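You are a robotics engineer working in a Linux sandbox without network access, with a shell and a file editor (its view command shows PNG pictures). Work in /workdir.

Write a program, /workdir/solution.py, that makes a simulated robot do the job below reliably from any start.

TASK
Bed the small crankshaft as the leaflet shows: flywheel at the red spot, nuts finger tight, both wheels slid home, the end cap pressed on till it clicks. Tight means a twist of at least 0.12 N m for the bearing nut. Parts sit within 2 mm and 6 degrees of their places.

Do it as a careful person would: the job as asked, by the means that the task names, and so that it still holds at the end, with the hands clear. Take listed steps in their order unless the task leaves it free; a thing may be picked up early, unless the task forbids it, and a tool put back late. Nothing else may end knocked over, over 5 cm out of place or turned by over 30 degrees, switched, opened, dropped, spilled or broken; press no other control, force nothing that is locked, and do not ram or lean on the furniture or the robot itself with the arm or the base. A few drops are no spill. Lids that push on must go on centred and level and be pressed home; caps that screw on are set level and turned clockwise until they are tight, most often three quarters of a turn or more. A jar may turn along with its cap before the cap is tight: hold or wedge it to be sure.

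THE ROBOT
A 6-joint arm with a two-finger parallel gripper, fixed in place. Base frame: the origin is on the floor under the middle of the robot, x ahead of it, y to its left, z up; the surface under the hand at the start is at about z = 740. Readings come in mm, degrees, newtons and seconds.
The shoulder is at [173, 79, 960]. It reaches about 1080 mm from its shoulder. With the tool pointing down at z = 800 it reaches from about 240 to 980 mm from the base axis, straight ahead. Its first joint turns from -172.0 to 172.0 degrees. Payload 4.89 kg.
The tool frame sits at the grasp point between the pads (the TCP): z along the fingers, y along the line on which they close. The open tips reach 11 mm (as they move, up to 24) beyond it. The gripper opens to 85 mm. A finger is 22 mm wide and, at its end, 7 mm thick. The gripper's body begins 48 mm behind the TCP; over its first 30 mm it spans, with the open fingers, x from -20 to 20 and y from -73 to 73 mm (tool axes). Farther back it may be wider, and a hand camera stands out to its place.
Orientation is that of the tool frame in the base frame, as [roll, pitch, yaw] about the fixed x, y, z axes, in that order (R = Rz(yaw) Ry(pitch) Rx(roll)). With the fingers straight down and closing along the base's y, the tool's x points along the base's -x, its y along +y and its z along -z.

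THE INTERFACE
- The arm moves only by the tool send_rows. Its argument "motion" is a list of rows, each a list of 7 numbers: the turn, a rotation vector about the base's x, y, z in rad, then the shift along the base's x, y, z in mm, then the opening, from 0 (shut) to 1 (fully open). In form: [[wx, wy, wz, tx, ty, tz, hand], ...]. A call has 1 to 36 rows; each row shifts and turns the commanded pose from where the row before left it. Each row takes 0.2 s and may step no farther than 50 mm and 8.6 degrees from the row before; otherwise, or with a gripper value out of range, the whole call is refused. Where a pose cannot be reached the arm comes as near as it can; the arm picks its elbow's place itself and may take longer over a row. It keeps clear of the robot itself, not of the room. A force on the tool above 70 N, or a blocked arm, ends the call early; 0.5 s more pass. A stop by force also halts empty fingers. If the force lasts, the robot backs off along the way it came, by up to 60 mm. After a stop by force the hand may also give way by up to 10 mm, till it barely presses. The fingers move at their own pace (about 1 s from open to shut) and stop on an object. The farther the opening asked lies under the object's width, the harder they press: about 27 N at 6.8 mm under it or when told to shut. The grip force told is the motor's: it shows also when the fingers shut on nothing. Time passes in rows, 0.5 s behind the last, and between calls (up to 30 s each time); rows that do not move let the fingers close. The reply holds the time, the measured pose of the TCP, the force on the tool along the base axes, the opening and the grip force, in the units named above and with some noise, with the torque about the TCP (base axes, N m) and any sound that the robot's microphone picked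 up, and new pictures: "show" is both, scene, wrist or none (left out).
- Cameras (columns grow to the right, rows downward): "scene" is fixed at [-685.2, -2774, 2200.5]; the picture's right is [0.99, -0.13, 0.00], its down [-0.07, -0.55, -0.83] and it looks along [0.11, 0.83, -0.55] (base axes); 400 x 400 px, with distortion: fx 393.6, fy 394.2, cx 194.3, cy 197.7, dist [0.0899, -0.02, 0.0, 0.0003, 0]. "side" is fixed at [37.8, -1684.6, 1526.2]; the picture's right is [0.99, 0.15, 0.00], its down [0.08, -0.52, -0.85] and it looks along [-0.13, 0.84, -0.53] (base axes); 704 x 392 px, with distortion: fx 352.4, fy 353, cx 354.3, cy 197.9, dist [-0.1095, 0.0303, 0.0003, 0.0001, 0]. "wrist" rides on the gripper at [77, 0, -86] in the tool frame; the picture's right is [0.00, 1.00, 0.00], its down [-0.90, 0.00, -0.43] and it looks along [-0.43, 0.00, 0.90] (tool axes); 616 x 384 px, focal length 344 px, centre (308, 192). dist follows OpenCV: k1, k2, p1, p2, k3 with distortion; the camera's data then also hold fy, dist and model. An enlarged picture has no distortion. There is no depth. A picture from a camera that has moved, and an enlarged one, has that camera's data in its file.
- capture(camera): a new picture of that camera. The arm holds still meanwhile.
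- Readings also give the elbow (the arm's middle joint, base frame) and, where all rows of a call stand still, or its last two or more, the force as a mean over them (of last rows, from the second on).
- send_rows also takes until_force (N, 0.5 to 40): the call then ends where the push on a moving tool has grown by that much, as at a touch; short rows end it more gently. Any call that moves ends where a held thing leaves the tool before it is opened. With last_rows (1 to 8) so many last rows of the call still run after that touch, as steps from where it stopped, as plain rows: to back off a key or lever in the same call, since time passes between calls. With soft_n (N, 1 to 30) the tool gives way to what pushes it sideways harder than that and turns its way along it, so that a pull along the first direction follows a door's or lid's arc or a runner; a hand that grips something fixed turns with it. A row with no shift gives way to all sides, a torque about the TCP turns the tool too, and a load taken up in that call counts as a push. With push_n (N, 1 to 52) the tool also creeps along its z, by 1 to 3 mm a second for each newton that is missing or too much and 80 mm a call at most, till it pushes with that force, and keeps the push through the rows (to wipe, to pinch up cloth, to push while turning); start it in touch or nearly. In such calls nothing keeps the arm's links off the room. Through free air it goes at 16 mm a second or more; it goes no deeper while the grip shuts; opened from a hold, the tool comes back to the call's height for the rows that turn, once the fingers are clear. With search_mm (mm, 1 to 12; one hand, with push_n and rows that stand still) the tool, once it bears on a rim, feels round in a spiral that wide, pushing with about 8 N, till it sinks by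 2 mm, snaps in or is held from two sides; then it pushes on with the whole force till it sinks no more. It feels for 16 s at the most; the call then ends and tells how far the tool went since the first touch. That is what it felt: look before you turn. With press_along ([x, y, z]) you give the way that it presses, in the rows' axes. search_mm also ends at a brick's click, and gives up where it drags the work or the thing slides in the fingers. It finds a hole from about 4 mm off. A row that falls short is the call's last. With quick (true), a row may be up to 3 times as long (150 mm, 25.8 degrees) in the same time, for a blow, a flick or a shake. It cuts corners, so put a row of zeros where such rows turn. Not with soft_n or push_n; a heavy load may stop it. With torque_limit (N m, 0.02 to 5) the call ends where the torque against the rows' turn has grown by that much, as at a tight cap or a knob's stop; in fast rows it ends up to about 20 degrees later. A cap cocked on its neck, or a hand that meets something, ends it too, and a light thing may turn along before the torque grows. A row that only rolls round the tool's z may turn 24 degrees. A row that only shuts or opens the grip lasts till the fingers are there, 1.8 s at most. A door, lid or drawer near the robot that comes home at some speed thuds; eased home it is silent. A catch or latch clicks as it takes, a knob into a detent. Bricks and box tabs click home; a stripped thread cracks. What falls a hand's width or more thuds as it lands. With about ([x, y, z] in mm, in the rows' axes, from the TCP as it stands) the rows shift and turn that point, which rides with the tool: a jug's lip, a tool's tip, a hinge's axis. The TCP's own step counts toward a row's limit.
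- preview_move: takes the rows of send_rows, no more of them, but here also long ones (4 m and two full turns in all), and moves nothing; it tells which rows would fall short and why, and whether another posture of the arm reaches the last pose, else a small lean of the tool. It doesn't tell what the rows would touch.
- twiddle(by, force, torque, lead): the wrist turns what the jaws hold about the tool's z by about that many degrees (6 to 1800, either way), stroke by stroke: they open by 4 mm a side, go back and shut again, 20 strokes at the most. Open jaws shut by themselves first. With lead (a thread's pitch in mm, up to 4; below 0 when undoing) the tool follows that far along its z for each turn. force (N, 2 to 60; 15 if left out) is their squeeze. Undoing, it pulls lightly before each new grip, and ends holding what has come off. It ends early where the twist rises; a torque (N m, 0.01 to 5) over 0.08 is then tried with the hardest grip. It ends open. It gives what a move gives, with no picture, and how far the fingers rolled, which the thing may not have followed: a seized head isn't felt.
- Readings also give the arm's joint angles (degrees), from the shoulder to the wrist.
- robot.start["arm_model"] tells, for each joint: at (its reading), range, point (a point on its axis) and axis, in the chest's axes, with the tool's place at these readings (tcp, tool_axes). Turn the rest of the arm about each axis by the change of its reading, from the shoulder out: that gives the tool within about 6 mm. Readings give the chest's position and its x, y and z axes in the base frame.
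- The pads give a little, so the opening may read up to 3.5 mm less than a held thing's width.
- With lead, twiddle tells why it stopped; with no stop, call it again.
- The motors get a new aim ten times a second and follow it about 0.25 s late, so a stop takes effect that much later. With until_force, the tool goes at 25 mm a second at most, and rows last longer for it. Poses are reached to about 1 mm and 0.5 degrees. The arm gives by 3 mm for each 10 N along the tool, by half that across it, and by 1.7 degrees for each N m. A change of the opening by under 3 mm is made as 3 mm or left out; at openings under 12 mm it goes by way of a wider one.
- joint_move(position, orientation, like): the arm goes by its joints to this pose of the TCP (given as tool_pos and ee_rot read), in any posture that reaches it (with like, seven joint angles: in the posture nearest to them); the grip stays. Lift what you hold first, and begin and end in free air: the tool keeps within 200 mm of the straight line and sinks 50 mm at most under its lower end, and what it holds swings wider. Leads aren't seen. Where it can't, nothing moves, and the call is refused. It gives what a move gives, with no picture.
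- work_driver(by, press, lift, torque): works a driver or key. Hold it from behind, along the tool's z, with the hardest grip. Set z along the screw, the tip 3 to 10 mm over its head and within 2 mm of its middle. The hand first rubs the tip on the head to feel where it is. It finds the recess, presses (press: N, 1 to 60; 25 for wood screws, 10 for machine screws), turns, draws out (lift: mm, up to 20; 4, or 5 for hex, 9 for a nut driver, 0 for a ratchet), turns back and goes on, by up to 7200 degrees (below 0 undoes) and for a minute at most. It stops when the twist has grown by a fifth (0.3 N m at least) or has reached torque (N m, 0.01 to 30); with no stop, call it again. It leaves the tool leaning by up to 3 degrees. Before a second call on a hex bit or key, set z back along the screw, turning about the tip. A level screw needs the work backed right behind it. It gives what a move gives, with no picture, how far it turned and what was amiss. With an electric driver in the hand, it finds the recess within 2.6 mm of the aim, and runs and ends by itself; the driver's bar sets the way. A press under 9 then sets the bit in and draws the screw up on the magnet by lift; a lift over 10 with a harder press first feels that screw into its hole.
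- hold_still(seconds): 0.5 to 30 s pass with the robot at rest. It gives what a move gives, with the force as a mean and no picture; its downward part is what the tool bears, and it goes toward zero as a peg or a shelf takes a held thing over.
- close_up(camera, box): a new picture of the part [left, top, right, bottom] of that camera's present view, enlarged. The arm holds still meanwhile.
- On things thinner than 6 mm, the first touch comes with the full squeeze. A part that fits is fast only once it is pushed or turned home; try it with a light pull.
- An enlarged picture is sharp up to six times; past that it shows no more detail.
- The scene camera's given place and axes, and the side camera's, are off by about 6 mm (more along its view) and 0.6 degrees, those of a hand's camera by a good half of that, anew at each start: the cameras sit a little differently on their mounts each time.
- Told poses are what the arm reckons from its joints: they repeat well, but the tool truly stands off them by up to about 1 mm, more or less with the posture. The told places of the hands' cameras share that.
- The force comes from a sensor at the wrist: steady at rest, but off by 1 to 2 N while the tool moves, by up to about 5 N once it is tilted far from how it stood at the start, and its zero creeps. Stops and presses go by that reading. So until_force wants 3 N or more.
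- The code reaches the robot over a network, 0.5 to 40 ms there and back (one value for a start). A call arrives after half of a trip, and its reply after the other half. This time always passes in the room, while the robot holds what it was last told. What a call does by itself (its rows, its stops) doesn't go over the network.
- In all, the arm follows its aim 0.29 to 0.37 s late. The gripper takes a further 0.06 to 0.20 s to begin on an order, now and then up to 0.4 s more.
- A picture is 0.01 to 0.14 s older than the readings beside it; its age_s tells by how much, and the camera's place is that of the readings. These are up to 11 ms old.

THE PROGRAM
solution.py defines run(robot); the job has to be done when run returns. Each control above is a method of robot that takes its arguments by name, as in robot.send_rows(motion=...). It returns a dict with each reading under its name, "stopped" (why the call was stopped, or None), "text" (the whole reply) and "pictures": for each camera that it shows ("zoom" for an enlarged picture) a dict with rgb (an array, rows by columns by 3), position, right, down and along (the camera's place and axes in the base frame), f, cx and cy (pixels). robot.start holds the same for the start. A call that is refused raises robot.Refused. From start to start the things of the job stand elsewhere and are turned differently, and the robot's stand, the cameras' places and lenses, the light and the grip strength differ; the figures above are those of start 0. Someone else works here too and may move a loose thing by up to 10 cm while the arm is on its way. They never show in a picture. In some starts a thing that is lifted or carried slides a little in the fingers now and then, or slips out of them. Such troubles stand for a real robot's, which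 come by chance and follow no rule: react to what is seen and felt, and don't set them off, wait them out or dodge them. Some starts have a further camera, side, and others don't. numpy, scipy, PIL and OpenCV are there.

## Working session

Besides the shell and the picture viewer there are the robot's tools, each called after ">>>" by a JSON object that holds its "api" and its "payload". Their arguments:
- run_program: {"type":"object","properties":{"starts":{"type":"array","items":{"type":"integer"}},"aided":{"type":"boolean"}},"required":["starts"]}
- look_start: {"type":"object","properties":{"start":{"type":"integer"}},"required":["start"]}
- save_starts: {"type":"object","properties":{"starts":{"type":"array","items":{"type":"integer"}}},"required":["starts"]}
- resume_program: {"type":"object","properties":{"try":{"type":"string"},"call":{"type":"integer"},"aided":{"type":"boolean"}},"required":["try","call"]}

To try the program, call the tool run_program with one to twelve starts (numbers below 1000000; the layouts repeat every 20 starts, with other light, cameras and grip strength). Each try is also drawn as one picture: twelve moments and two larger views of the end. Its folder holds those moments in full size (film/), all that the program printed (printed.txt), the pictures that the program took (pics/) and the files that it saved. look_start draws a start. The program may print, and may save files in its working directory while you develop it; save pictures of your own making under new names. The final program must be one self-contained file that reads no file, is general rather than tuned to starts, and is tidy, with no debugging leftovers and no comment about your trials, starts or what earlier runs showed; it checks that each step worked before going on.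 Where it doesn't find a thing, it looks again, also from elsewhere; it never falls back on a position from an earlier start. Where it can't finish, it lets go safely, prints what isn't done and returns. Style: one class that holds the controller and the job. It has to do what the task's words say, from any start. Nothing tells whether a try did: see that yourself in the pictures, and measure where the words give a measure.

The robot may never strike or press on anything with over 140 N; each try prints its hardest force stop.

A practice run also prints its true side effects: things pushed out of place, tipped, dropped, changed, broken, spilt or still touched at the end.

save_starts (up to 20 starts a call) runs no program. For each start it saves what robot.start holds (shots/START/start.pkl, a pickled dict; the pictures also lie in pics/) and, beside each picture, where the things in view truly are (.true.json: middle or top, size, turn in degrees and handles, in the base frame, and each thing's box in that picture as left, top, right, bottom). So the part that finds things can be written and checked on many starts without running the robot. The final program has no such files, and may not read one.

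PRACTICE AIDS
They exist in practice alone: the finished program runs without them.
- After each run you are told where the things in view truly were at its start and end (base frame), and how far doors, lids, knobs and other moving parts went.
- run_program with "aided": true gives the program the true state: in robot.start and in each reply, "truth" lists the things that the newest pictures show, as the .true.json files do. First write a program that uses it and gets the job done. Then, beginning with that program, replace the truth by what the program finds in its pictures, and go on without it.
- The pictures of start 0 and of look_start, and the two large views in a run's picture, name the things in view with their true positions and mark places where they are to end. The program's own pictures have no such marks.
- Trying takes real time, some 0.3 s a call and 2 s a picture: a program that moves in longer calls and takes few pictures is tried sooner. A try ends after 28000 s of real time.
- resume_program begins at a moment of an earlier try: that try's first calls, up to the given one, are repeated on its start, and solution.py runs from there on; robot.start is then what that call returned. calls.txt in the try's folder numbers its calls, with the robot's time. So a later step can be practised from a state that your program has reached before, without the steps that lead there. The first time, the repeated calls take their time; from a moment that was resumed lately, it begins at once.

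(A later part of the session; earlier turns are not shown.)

View /workdir/dev/b.png

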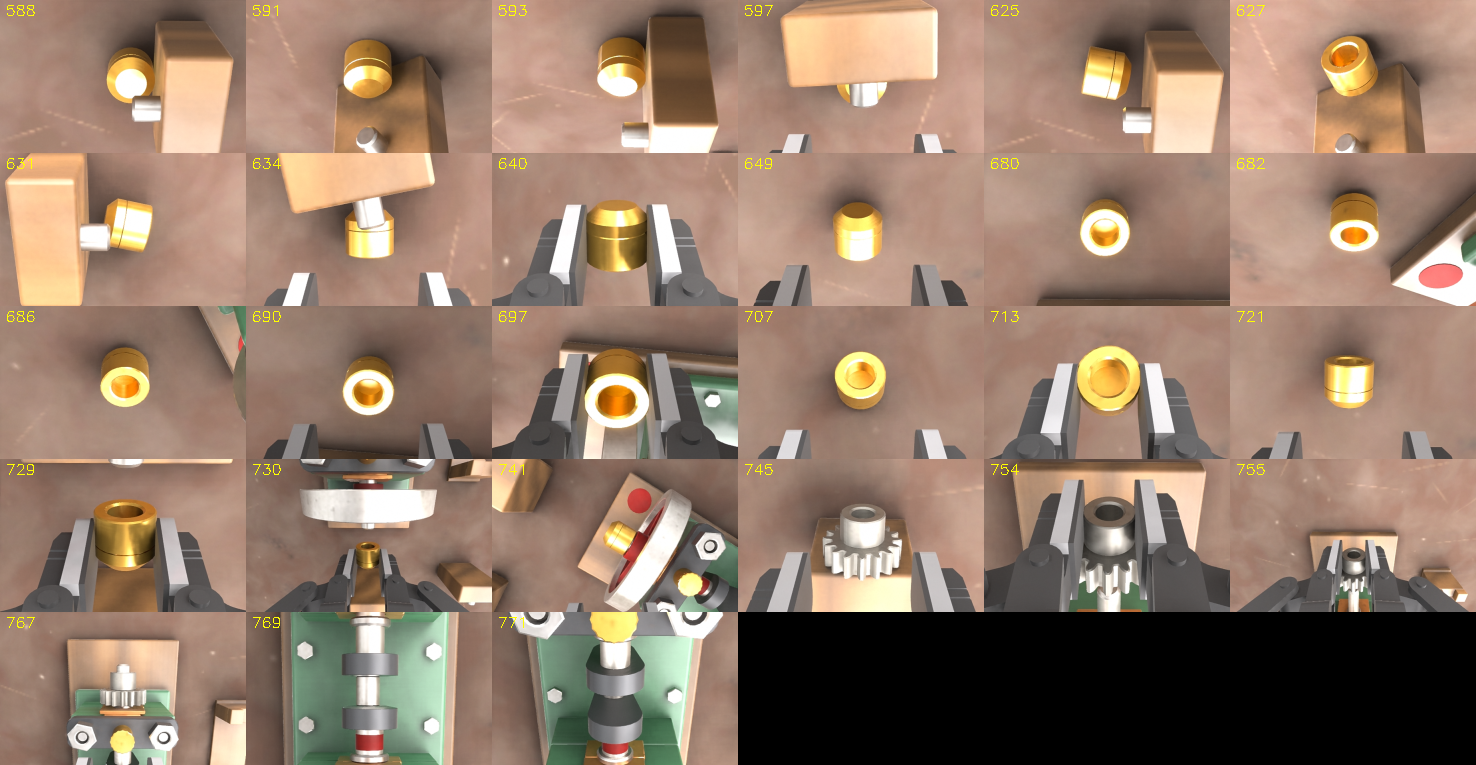

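View /workdir/dev/a.png

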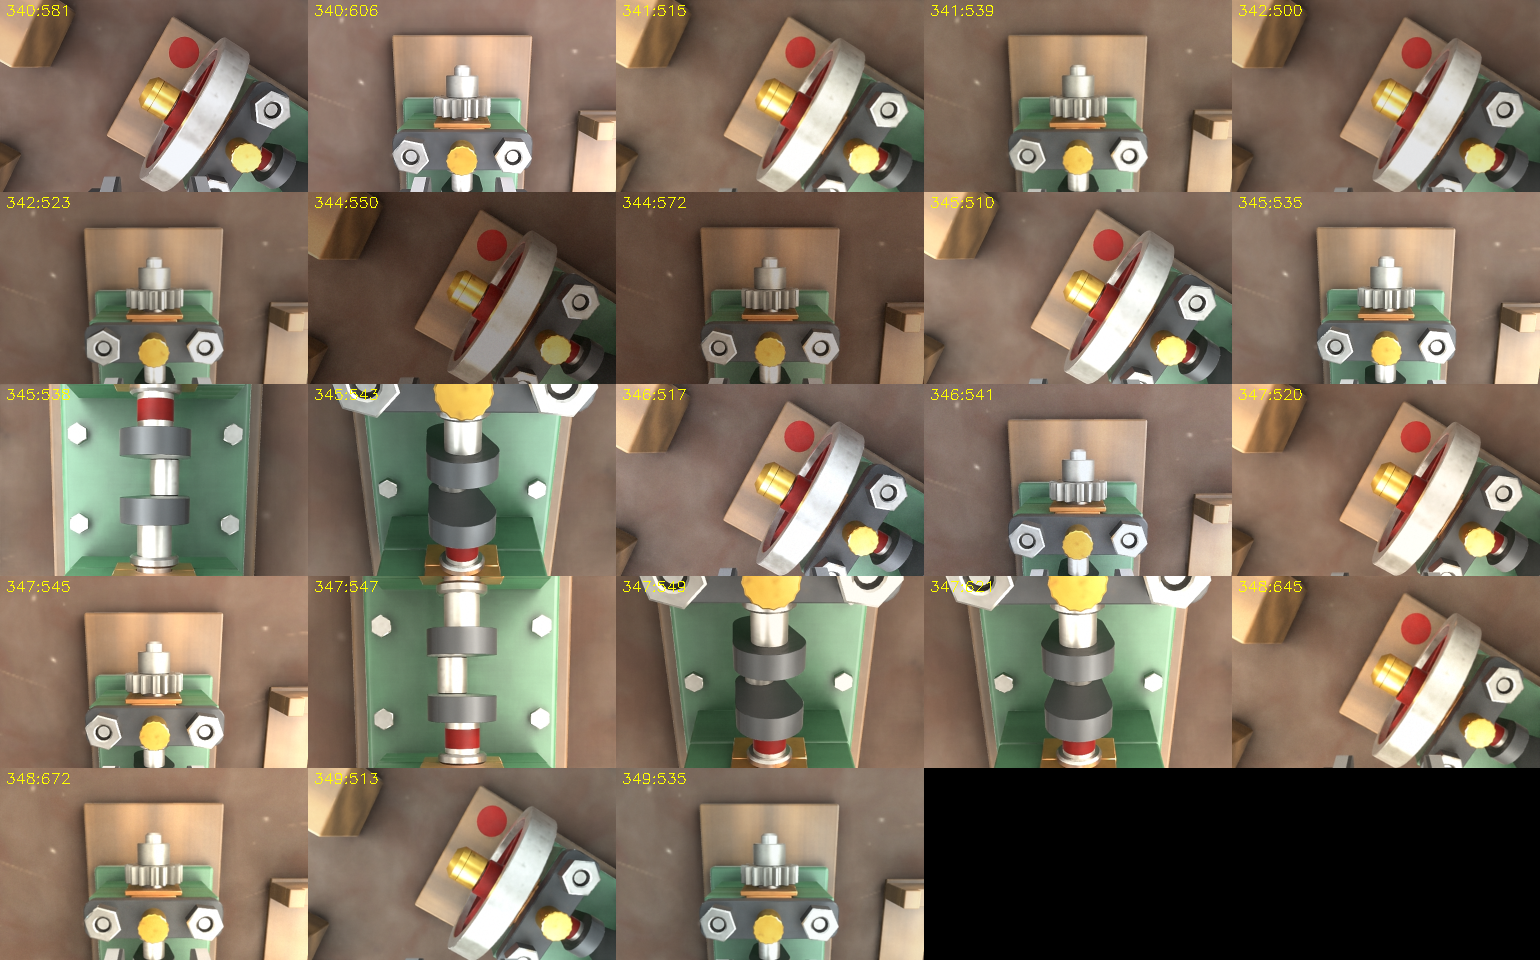

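```bash
cd /workdir; cat src/[a-z]_*.py > solution.py; python -m py_compile solution.py && echo ok; awk 'length>120' solution.py | wc -l; grep -c -i -E 'open\(|truth|pickle' solution.py; diff /tmp/final_candidate_6.py solution.py; cp solution.py /tmp/final_candidate_7.py; rm -rf /tmp/src_candidate_7; cp -r src /tmp/src_candidate_7; md5sum solution.py
```

```text
ok
0
0
1186,1187c1186,1188
<         near = [(inv(thing.pose), thing.shape.faces) for thing in self.things if thing is not self.held
<                 and 1 < norm(thing.pose[:3, 3] - target) < 150 + thing.shape.size]
---
>         known = [thing for thing in self.things if thing is not self.held and thing.kind != 'unknown']
>         near = [(inv(thing.pose), thing.shape.faces) for thing in known
>                 if 1 < norm(thing.pose[:3, 3] - target) < 150 + thing.shape.size]
c4a51d66abd90fde5129418530e66032  solution.py
```

>>> {"api": "run_program", "payload": {"starts": [350,351,352,353,354,355,356,357,358,359]}}

```text
start 350: the program ran to its end; ended at 1537 s after 577 calls; force stops 0; side effects: none; picture: runs/051_start350/film.png
truly, at the start (base frame, mm): 
truly, at the end (base frame, mm): small crankshaft middle [498.0, 365.0, 805.0], turned -136.0 degrees; half bearing middle [530.0, 332.0, 806.0], turned 135.0 degrees; half bearing middle [531.0, 332.0, 824.0], turned -45.0 degrees; bearing keep middle [530.0, 332.0, 838.0], turned -135.0 degrees; wick oiler middle [530.0, 332.0, 848.0], turned -60.0 degrees; half bearing middle [459.0, 403.0, 806.0], turned 135.0 degrees; half bearing middle [460.0, 403.0, 824.0], turned -45.0 degrees; bearing keep middle [460.0, 403.0, 838.0], turned -135.0 degrees; wick oiler middle [460.0, 403.0, 848.0], turned 113.0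 degrees; flywheel middle [552.0, 311.0, 814.0], turned -165.0 degrees; road pinion middle [439.0, 423.0, 814.0], turned 45.0 degrees; bearing nut middle [511.0, 313.0, 848.0], turned 35.0 degrees; bearing nut middle [479.0, 422.0, 848.0], turned 80.0 degrees; bearing nut middle [441.0, 384.0, 848.0], turned -91.0 degrees; bearing nut middle [549.0, 351.0, 848.0], turned 149.0 degrees; leaflet middle [734.0, 607.0, 873.0], turned -45.0 degrees
The half bearing slipped out of the fingers and has to be found again.
The flywheel slipped out of the fingers and has to be found again.
The pinion slipped out of the fingers and has to be found again.
The crankshaft is bedded, with all parts on.

start 351: the program ran to its end; ended at 1525 s after 493 calls; force stops 0; side effects: none; picture: runs/051_start351/film.png
truly, at the start (base frame, mm): small crankshaft middle [730.0, 7.0, 774.0], turned -180.0 degrees; half bearing middle [800.0, 235.0, 749.0], turned -171.0 degrees; half bearing middle [637.0, 172.0, 749.0], turned -65.0 degrees; bearing keep middle [703.0, 357.0, 745.0], turned 177.0 degrees; wick oiler middle [696.0, 250.0, 754.0], turned -87.0 degrees; half bearing middle [581.0, 263.0, 749.0], turned 127.0 degrees; half bearing middle [522.0, 209.0, 749.0], turned -90.0 degrees; bearing keep middle [458.0, 385.0, 745.0], turned -174.0 degrees; wick oiler middle [676.0, 216.0, 754.0], turned -8.0 degrees; flywheel middle [615.0, -214.0, 801.0], turned 90.0 degrees; road pinion middle [740.0, 335.0, 784.0], turned -90.0 degrees; bearing nut middle [713.0, 186.0, 745.0], turned -45.0 degrees; bearing nut middle [815.0, 139.0, 745.0], turned -112.0 degrees; bearing nut middle [736.0, -154.0, 745.0], turned -137.0 degrees; bearing nut middle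 [721.0, -220.0, 745.0], turned 85.0 degrees; end cap middle [745.0, -202.0, 784.0], turned 90.0 degrees
truly, at the end (base frame, mm): small crankshaft middle [610.0, 6.0, 805.0], turned 176.0 degrees; half bearing middle [610.0, 61.0, 806.0], turned -90.0 degrees; half bearing middle [610.0, 61.0, 824.0], turned -90.0 degrees; bearing keep middle [610.0, 60.0, 838.0], turned -180.0 degrees; wick oiler middle [609.0, 60.0, 848.0], turned -117.0 degrees; half bearing middle [610.0, -40.0, 806.0], turned 90.0 degrees; half bearing middle [610.0, -40.0, 824.0], turned -90.0 degrees; bearing keep middle [610.0, -40.0, 838.0], turned -180.0 degrees; wick oiler middle [610.0, -40.0, 848.0], turned -38.0 degrees; flywheel middle [610.0, -70.0, 814.0], turned 65.0 degrees; road pinion middle [610.0, 89.0, 814.0], turned -180.0 degrees; bearing nut middle [583.0, -40.0, 848.0], turned -65.0 degrees; bearing nut middle [637.0, 60.0, 848.0], turned -125.0 degrees; bearing nut middle [583.0, 60.0, 848.0], turned -134.0 degrees; bearing nut middle [637.0, -40.0, 848.0], turned -14.0 degrees; end cap middle [610.0, -93.0, 815.0], turned 176.0 degrees
The crankshaft is bedded, with all parts on.

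start 352: the program ran to its end; ended at 1366 s after 479 calls; force stops 0; side effects: none; picture: runs/051_start352/film.png
truly, at the start (base frame, mm): 
truly, at the end (base frame, mm): small crankshaft middle [436.0, -498.0, 805.0], turned -6.0 degrees; half bearing middle [403.0, -531.0, 806.0], turned 45.0 degrees; half bearing middle [403.0, -530.0, 824.0], turned -135.0 degrees; bearing keep middle [403.0, -530.0, 838.0], turned -45.0 degrees; wick oiler middle [403.0, -530.0, 848.0], turned 178.0 degrees; half bearing middle [474.0, -459.0, 806.0], turned 45.0 degrees; half bearing middle [474.0, -459.0, 824.0], turned -135.0 degrees; bearing keep middle [473.0, -460.0, 838.0], turned -45.0 degrees; wick oiler middle [473.0, -460.0, 848.0], turned 121.0 degrees; flywheel middle [382.0, -552.0, 814.0], turned 51.0 degrees; bearing nut middle [493.0, -479.0, 848.0], turned -169.0 degrees; bearing nut middle [384.0, -511.0, 848.0], turned -169.0 degrees; bearing nut middle [422.0, -549.0, 848.0], turned -178.0 degrees; bearing nut middle [455.0, -441.0, 848.0], turned 122.0 degrees; end cap middle [365.0, -568.0, 815.0], turned -44.0 degrees; leaflet middle [708.0, -705.0, 873.0], turned -134.0 degrees
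The crankshaft is bedded, with all parts on.

start 353: the program ran to its end; ended at 1535 s after 524 calls; force stops 0; side effects: none; picture: runs/051_start353/film.png
truly, at the start (base frame, mm): small crankshaft middle [730.0, -293.0, 774.0], turned -180.0 degrees; half bearing middle [495.0, -370.0, 749.0], turned -89.0 degrees; half bearing middle [575.0, -78.0, 749.0], turned -123.0 degrees; bearing keep middle [430.0, -274.0, 745.0], turned 152.0 degrees; half bearing middle [671.0, -107.0, 749.0], turned 109.0 degrees; half bearing middle [734.0, -47.0, 749.0], turned -61.0 degrees; bearing keep middle [756.0, 105.0, 745.0], turned 0.0 degrees; wick oiler middle [608.0, -159.0, 754.0], turned 142.0 degrees; flywheel middle [615.0, -514.0, 801.0], turned 90.0 degrees; road pinion middle [740.0, 35.0, 784.0], turned -90.0 degrees; bearing nut middle [807.0, -232.0, 745.0], turned -116.0 degrees; bearing nut middle [815.0, -288.0, 745.0], turned -146.0 degrees; bearing nut middle [777.0, -459.0, 745.0], turned -135.0 degrees; bearing nut middle [729.0, -520.0, 745.0], turned -78.0 degrees; end cap middle [745.0, -502.0, 784.0], turned 90.0 degrees
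truly, at the end (base frame, mm): small crankshaft middle [611.0, -294.0, 805.0], turned 1.0 degrees; half bearing middle [610.0, -340.0, 824.0], turned -90.0 degrees; bearing keep middle [611.0, -340.0, 838.0], turned -180.0 degrees; wick oiler middle [610.0, -340.0, 848.0], turned 170.0 degrees; half bearing middle [611.0, -340.0, 806.0], turned 90.0 degrees; half bearing middle [610.0, -239.0, 824.0], turned -90.0 degrees; bearing keep middle [610.0, -240.0, 838.0], turned 0.0 degrees; wick oiler middle [610.0, -240.0, 848.0], turned -158.0 degrees; flywheel middle [611.0, -370.0, 814.0], turned 7.0 degrees; road pinion middle [610.0, -211.0, 814.0], turned -180.0 degrees; bearing nut middle [583.0, -340.0, 848.0], turned -128.0 degrees; bearing nut middle [637.0, -240.0, 848.0], turned -129.0 degrees; bearing nut middle [637.0, -340.0, 848.0], turned -75.0 degrees; bearing nut middle [583.0, -240.0, 848.0], turned -17.0 degrees; leaflet middle [958.0, -222.0, 873.0], turned -90.0 degrees
The crankshaft is bedded, with all parts on.

start 354: the program ran to its end; ended at 1371 s after 465 calls; force stops 0; side effects: none; picture: runs/051_start354/film.png
truly, at the start (base frame, mm): 
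truly, at the end (base frame, mm): small crankshaft middle [610.0, -244.0, 805.0], turned 1.0 degrees; half bearing middle [610.0, -290.0, 806.0], turned -90.0 degrees; half bearing middle [610.0, -290.0, 824.0], turned -90.0 degrees; bearing keep middle [610.0, -290.0, 838.0], turned 180.0 degrees; wick oiler middle [610.0, -189.0, 848.0], turned 143.0 degrees; half bearing middle [610.0, -189.0, 806.0], turned 90.0 degrees; half bearing middle [610.0, -189.0, 824.0], turned -90.0 degrees; bearing keep middle [610.0, -190.0, 838.0], turned 180.0 degrees; wick oiler middle [610.0, -290.0, 848.0], turned -71.0 degrees; flywheel middle [610.0, -320.0, 814.0], turned 88.0 degrees; road pinion middle [610.0, -161.0, 814.0], turned 0.0 degrees; bearing nut middle [583.0, -290.0, 848.0], turned 170.0 degrees; bearing nut middle [583.0, -190.0, 848.0], turned 41.0 degrees; bearing nut middle [637.0, -290.0, 848.0], turned -75.0 degrees; bearing nut middle [637.0, -190.0, 848.0], turned 112.0 degrees; leaflet middle [946.0, -266.0, 873.0], turned -93.0 degrees
The crankshaft is bedded, with all parts on.

start 355: the program ran to its end; ended at 1422 s after 501 calls; force stops 0; side effects: none; picture: runs/051_start355/film.png
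truly, at the start (base frame, mm): 
truly, at the end (base frame, mm): small crankshaft middle [611.0, -194.0, 805.0], turned 1.0 degrees; half bearing middle [610.0, -240.0, 824.0], turned -90.0 degrees; bearing keep middle [610.0, -240.0, 838.0], turned -180.0 degrees; wick oiler middle [610.0, -139.0, 848.0], turned 5.0 degrees; half bearing middle [610.0, -240.0, 806.0], turned -90.0 degrees; half bearing middle [610.0, -139.0, 824.0], turned -90.0 degrees; bearing keep middle [610.0, -139.0, 838.0], turned 0.0 degrees; wick oiler middle [610.0, -240.0, 848.0], turned -169.0 degrees; flywheel middle [610.0, -270.0, 814.0], turned 154.0 degrees; bearing nut middle [583.0, -240.0, 848.0], turned -42.0 degrees; bearing nut middle [637.0, -140.0, 848.0], turned -129.0 degrees; bearing nut middle [637.0, -240.0, 848.0], turned -137.0 degrees; bearing nut middle [583.0, -140.0, 848.0], turned -136.0 degrees; end cap middle [610.0, -293.0, 815.0], turned 178.0 degrees; leaflet middle [957.0, -252.0, 873.0], turned -91.0 degrees
The crankshaft is bedded, with all parts on.

start 356: the program ran to its end; ended at 1489 s after 515 calls; force stops 0; side effects: none; picture: runs/051_start356/film.png
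truly, at the start (base frame, mm): small crankshaft middle [730.0, 7.0, 774.0], turned 180.0 degrees; half bearing middle [684.0, -43.0, 749.0], turned 177.0 degrees; half bearing middle [655.0, 182.0, 749.0], turned -115.0 degrees; bearing keep middle [804.0, 363.0, 745.0], turned 79.0 degrees; wick oiler middle [753.0, 279.0, 754.0], turned 125.0 degrees; half bearing middle [612.0, 415.0, 749.0], turned 65.0 degrees; half bearing middle [714.0, 229.0, 749.0], turned -113.0 degrees; bearing keep middle [705.0, 357.0, 745.0], turned 84.0 degrees; wick oiler middle [533.0, 265.0, 754.0], turned -112.0 degrees; flywheel middle [615.0, -214.0, 801.0], turned 90.0 degrees; road pinion middle [740.0, 335.0, 784.0], turned -90.0 degrees; bearing nut middle [793.0, 15.0, 745.0], turned -99.0 degrees; bearing nut middle [796.0, -46.0, 745.0], turned -87.0 degrees; end cap middle [745.0, -202.0, 784.0], turned 90.0 degrees
truly, at the end (base frame, mm): small crankshaft middle [611.0, 6.0, 805.0], turned 1.0 degrees; half bearing middle [610.0, 60.0, 806.0], turned -90.0 degrees; half bearing middle [610.0, -40.0, 824.0], turned -90.0 degrees; bearing keep middle [610.0, -40.0, 838.0], turned 0.0 degrees; wick oiler middle [610.0, 61.0, 848.0], turned 20.0 degrees; half bearing middle [610.0, -40.0, 806.0], turned 90.0 degrees; half bearing middle [610.0, 60.0, 824.0], turned -90.0 degrees; bearing keep middle [610.0, 60.0, 838.0], turned 0.0 degrees; wick oiler middle [609.0, -40.0, 848.0], turned -141.0 degrees; flywheel middle [610.0, -71.0, 814.0], turned 129.0 degrees; road pinion middle [610.0, 89.0, 814.0], turned -180.0 degrees; bearing nut middle [637.0, -40.0, 848.0], turned -14.0 degrees; bearing nut middle [583.0, -40.0, 848.0], turned -127.0 degrees; bearing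 nut middle [637.0, 60.0, 848.0], turned -127.0 degrees; bearing nut middle [583.0, 60.0, 848.0], turned 45.0 degrees; end cap middle [610.0, -94.0, 815.0], turned 178.0 degrees
The half bearing slipped out of the fingers and has to be found again.
The crankshaft is bedded, with all parts on.

start 357: the program ran to its end; ended at 1487 s after 503 calls; force stops 0; side effects: none; picture: runs/051_start357/film.png
truly, at the start (base frame, mm): small crankshaft middle [680.0, -93.0, 774.0], turned 180.0 degrees; half bearing middle [424.0, -119.0, 749.0], turned 13.0 degrees; half bearing middle [484.0, 111.0, 749.0], turned -96.0 degrees; bearing keep middle [587.0, 313.0, 745.0], turned 5.0 degrees; wick oiler middle [396.0, 128.0, 754.0], turned 18.0 degrees; half bearing middle [796.0, 200.0, 749.0], turned -98.0 degrees; half bearing middle [503.0, 164.0, 749.0], turned -86.0 degrees; bearing keep middle [736.0, 103.0, 745.0], turned -68.0 degrees; wick oiler middle [746.0, 177.0, 754.0], turned -52.0 degrees; flywheel middle [565.0, -314.0, 801.0], turned 90.0 degrees; road pinion middle [690.0, 235.0, 784.0], turned -90.0 degrees; bearing nut middle [741.0, -79.0, 745.0], turned -39.0 degrees; end cap middle [695.0, -302.0, 784.0], turned 90.0 degrees
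truly, at the end (base frame, mm): small crankshaft middle [561.0, -94.0, 805.0], turned 0.0 degrees; half bearing middle [560.0, -140.0, 806.0], turned 90.0 degrees; half bearing middle [560.0, -140.0, 824.0], turned -90.0 degrees; bearing keep middle [560.0, -40.0, 838.0], turned 0.0 degrees; wick oiler middle [559.0, -140.0, 848.0], turned -13.0 degrees; half bearing middle [560.0, -40.0, 806.0], turned -90.0 degrees; half bearing middle [560.0, -40.0, 824.0], turned -90.0 degrees; bearing keep middle [560.0, -140.0, 838.0], turned 0.0 degrees; wick oiler middle [559.0, -40.0, 848.0], turned -67.0 degrees; flywheel middle [560.0, -170.0, 814.0], turned 122.0 degrees; road pinion middle [560.0, -11.0, 814.0], turned -4.0 degrees; bearing nut middle [587.0, -140.0, 848.0], turned -133.0 degrees; bearing nut middle [587.0, -40.0, 848.0], turned -64.0 degrees; bearing nut middle [533.0, -140.0, 848.0], turned 176.0 degrees; bearing nut middle [533.0, -40.0, 848.0], turned 107.0 degrees; end cap middle [560.0, -194.0, 815.0], turned 2.0 degrees
The crankshaft is bedded, with all parts on.

start 358: the program ran to its end; ended at 1315 s after 459 calls; force stops 0; side effects: none; picture: runs/051_start358/film.png
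truly, at the start (base frame, mm): 
truly, at the end (base frame, mm): small crankshaft middle [560.0, -94.0, 805.0], turned 2.0 degrees; half bearing middle [560.0, -140.0, 806.0], turned 90.0 degrees; half bearing middle [560.0, -40.0, 824.0], turned -90.0 degrees; bearing keep middle [560.0, -40.0, 838.0], turned 0.0 degrees; wick oiler middle [560.0, -140.0, 848.0], turned -52.0 degrees; half bearing middle [560.0, -40.0, 806.0], turned -90.0 degrees; half bearing middle [560.0, -140.0, 824.0], turned -90.0 degrees; bearing keep middle [560.0, -140.0, 838.0], turned 180.0 degrees; wick oiler middle [560.0, -40.0, 848.0], turned 107.0 degrees; flywheel middle [560.0, -171.0, 814.0], turned 110.0 degrees; road pinion middle [560.0, -11.0, 814.0], turned -4.0 degrees; bearing nut middle [587.0, -140.0, 848.0], turned -134.0 degrees; bearing nut middle [587.0, -40.0, 848.0], turned 55.0 degrees; bearing nut middle [533.0, -140.0, 848.0], turned -65.0 degrees; bearing nut middle [533.0, -40.0, 848.0], turned 147.0 degrees; leaflet middle [899.0, -90.0, 873.0], turned -90.0 degrees
The crankshaft is bedded, with all parts on.

start 359: the program ran to its end; ended at 1467 s after 507 calls; force stops 0; side effects: none; picture: runs/051_start359/film.png
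truly, at the start (base frame, mm): 
truly, at the end (base frame, mm): small crankshaft middle [661.0, -94.0, 805.0], turned 1.0 degrees; half bearing middle [660.0, -140.0, 806.0], turned -90.0 degrees; half bearing middle [660.0, -39.0, 824.0], turned -90.0 degrees; bearing keep middle [660.0, -140.0, 838.0], turned -180.0 degrees; wick oiler middle [660.0, -140.0, 848.0], turned -4.0 degrees; half bearing middle [660.0, -39.0, 806.0], turned -90.0 degrees; half bearing middle [660.0, -140.0, 824.0], turned -90.0 degrees; bearing keep middle [660.0, -39.0, 838.0], turned 180.0 degrees; wick oiler middle [660.0, -40.0, 848.0], turned -144.0 degrees; flywheel middle [660.0, -170.0, 814.0], turned 71.0 degrees; road pinion middle [660.0, -11.0, 814.0], turned -180.0 degrees; bearing nut middle [633.0, -140.0, 848.0], turned 52.0 degrees; bearing nut middle [633.0, -40.0, 848.0], turned -137.0 degrees; bearing nut middle [687.0, -40.0, 848.0], turned -8.0 degrees; bearing nut middle [687.0, -140.0, 848.0], turned -137.0 degrees; end cap middle [660.0, -193.0, 815.0], turned 176.0 degrees
The nut slipped out of the fingers and has to be found again.
The crankshaft is bedded, with all parts on.
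```

```bash
cd /workdir; md5sum solution.py runs/051_start350/solution.py; cat runs/051_start35*/printed.txt | sort | uniq -c; for s in 350 351 352 353 354 355 356 357 358 359; do echo -n "$s: "; ls runs/051_start$s/pics/*zoom.png | tail -16 | xargs -n1 basename | cut -c1-3 | tr '\n' ' '; echo; done; cd dev; python - <<'E'
import cv2,numpy as np,glob
def small(p): return np.float32(cv2.resize(cv2.imread(p),(77,48),interpolation=cv2.INTER_AREA))
def nrm(a): a=a-a.mean((0,1)); return a/np.linalg.norm(a)
refs=[nrm(small(f'/workdir/runs/048_start341/pics/{n}_zoom.png')) for n in (515,539)]
ims=[]
for s in range(350,360):
    ps=sorted(glob.glob(f'/workdir/runs/051_start{s}/pics/*zoom.png'))
    cand=ps[-30:]
    for p in [max(cand,key=lambda p:(nrm(small(p))*r).sum()) for r in refs]+[ps[-1]]:
        im=cv2.resize(cv2.imread(p),(266,166),interpolation=cv2.INTER_AREA); cv2.putText(im,f"{s}:{p.split('/')[-1][:3]}",(5,15),0,.5,(0,255,255)); ims.append(im)
cv2.imwrite('a.png',np.vstack([np.hstack(ims[i:i+6]) for i in range(0,len(ims),6)]))
E
```

```text
c4a51d66abd90fde5129418530e66032  solution.py
c4a51d66abd90fde5129418530e66032  runs/051_start350/solution.py
     10 The crankshaft is bedded, with all parts on.
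      1 The flywheel slipped out of the fingers and has to be found again.
      2 The half bearing slipped out of the fingers and has to be found again.
      1 The nut slipped out of the fingers and has to be found again.
      1 The pinion slipped out of the fingers and has to be found again.
350: 534 535 543 546 577 581 586 590 598 606 609 617 618 628 630 632 
351: 456 466 469 478 479 495 499 507 508 519 523 531 532 543 546 548 
352: 436 446 449 458 459 476 480 488 489 501 505 516 517 528 530 532 
353: 481 489 490 507 511 519 520 532 535 543 544 556 559 563 576 578 
354: 425 434 437 446 447 462 466 475 476 489 492 501 502 513 515 517 
355: 457 465 466 483 487 496 497 511 515 524 525 536 538 540 553 555 
356: 484 493 496 504 505 518 522 531 532 542 545 556 557 565 567 569 
357: 465 471 474 482 483 500 505 513 514 527 531 540 541 553 555 557 
358: 419 428 432 440 441 456 460 469 470 482 485 495 496 506 508 510 
359: 470 479 482 490 491 507 511 519 520 533 536 544 545 556 558 560 
```

View /workdir/dev/a.png

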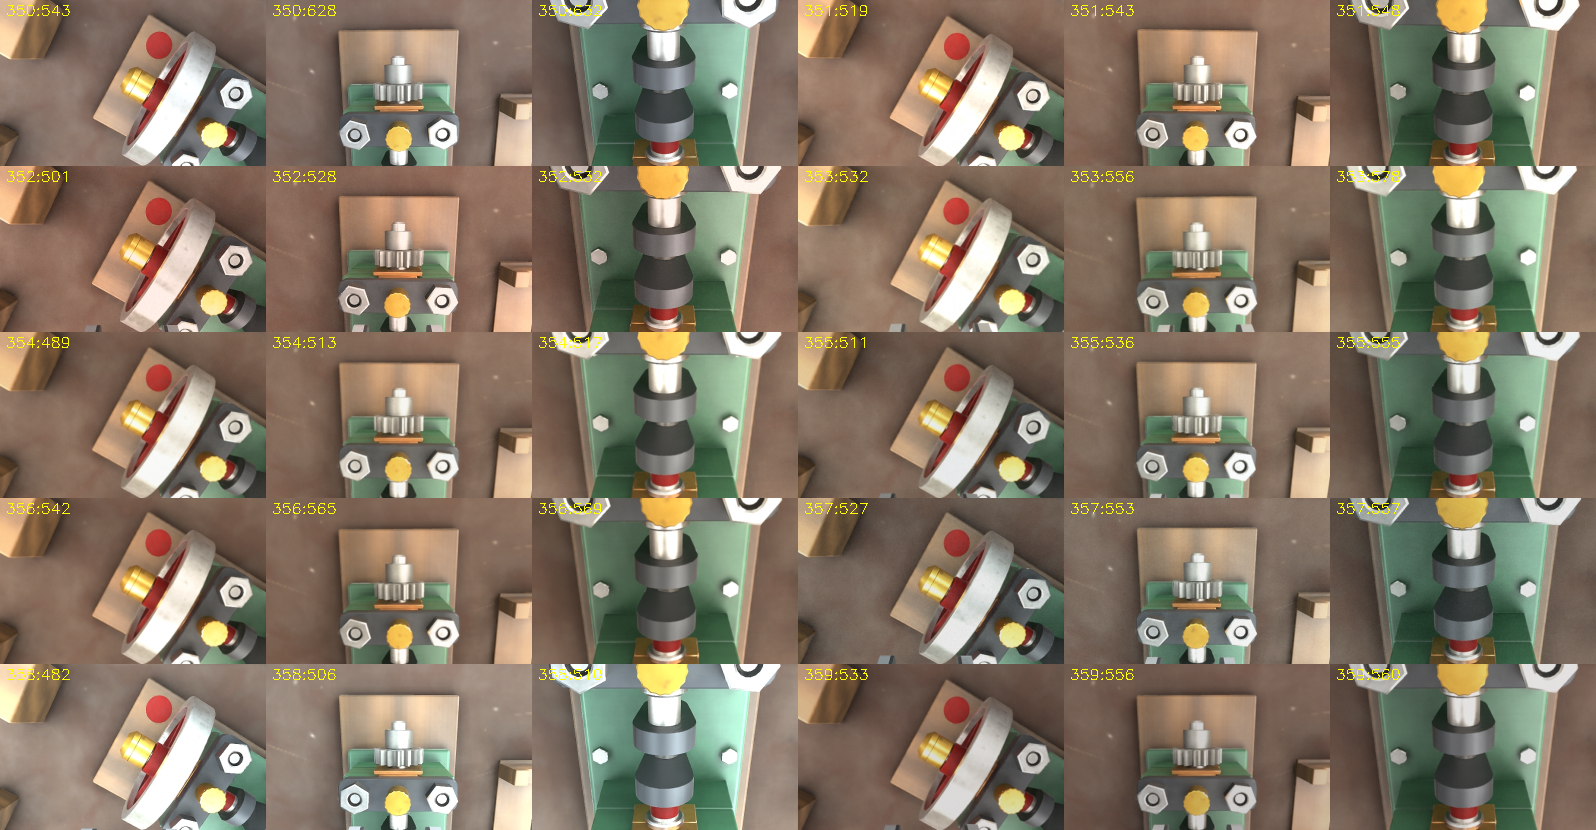

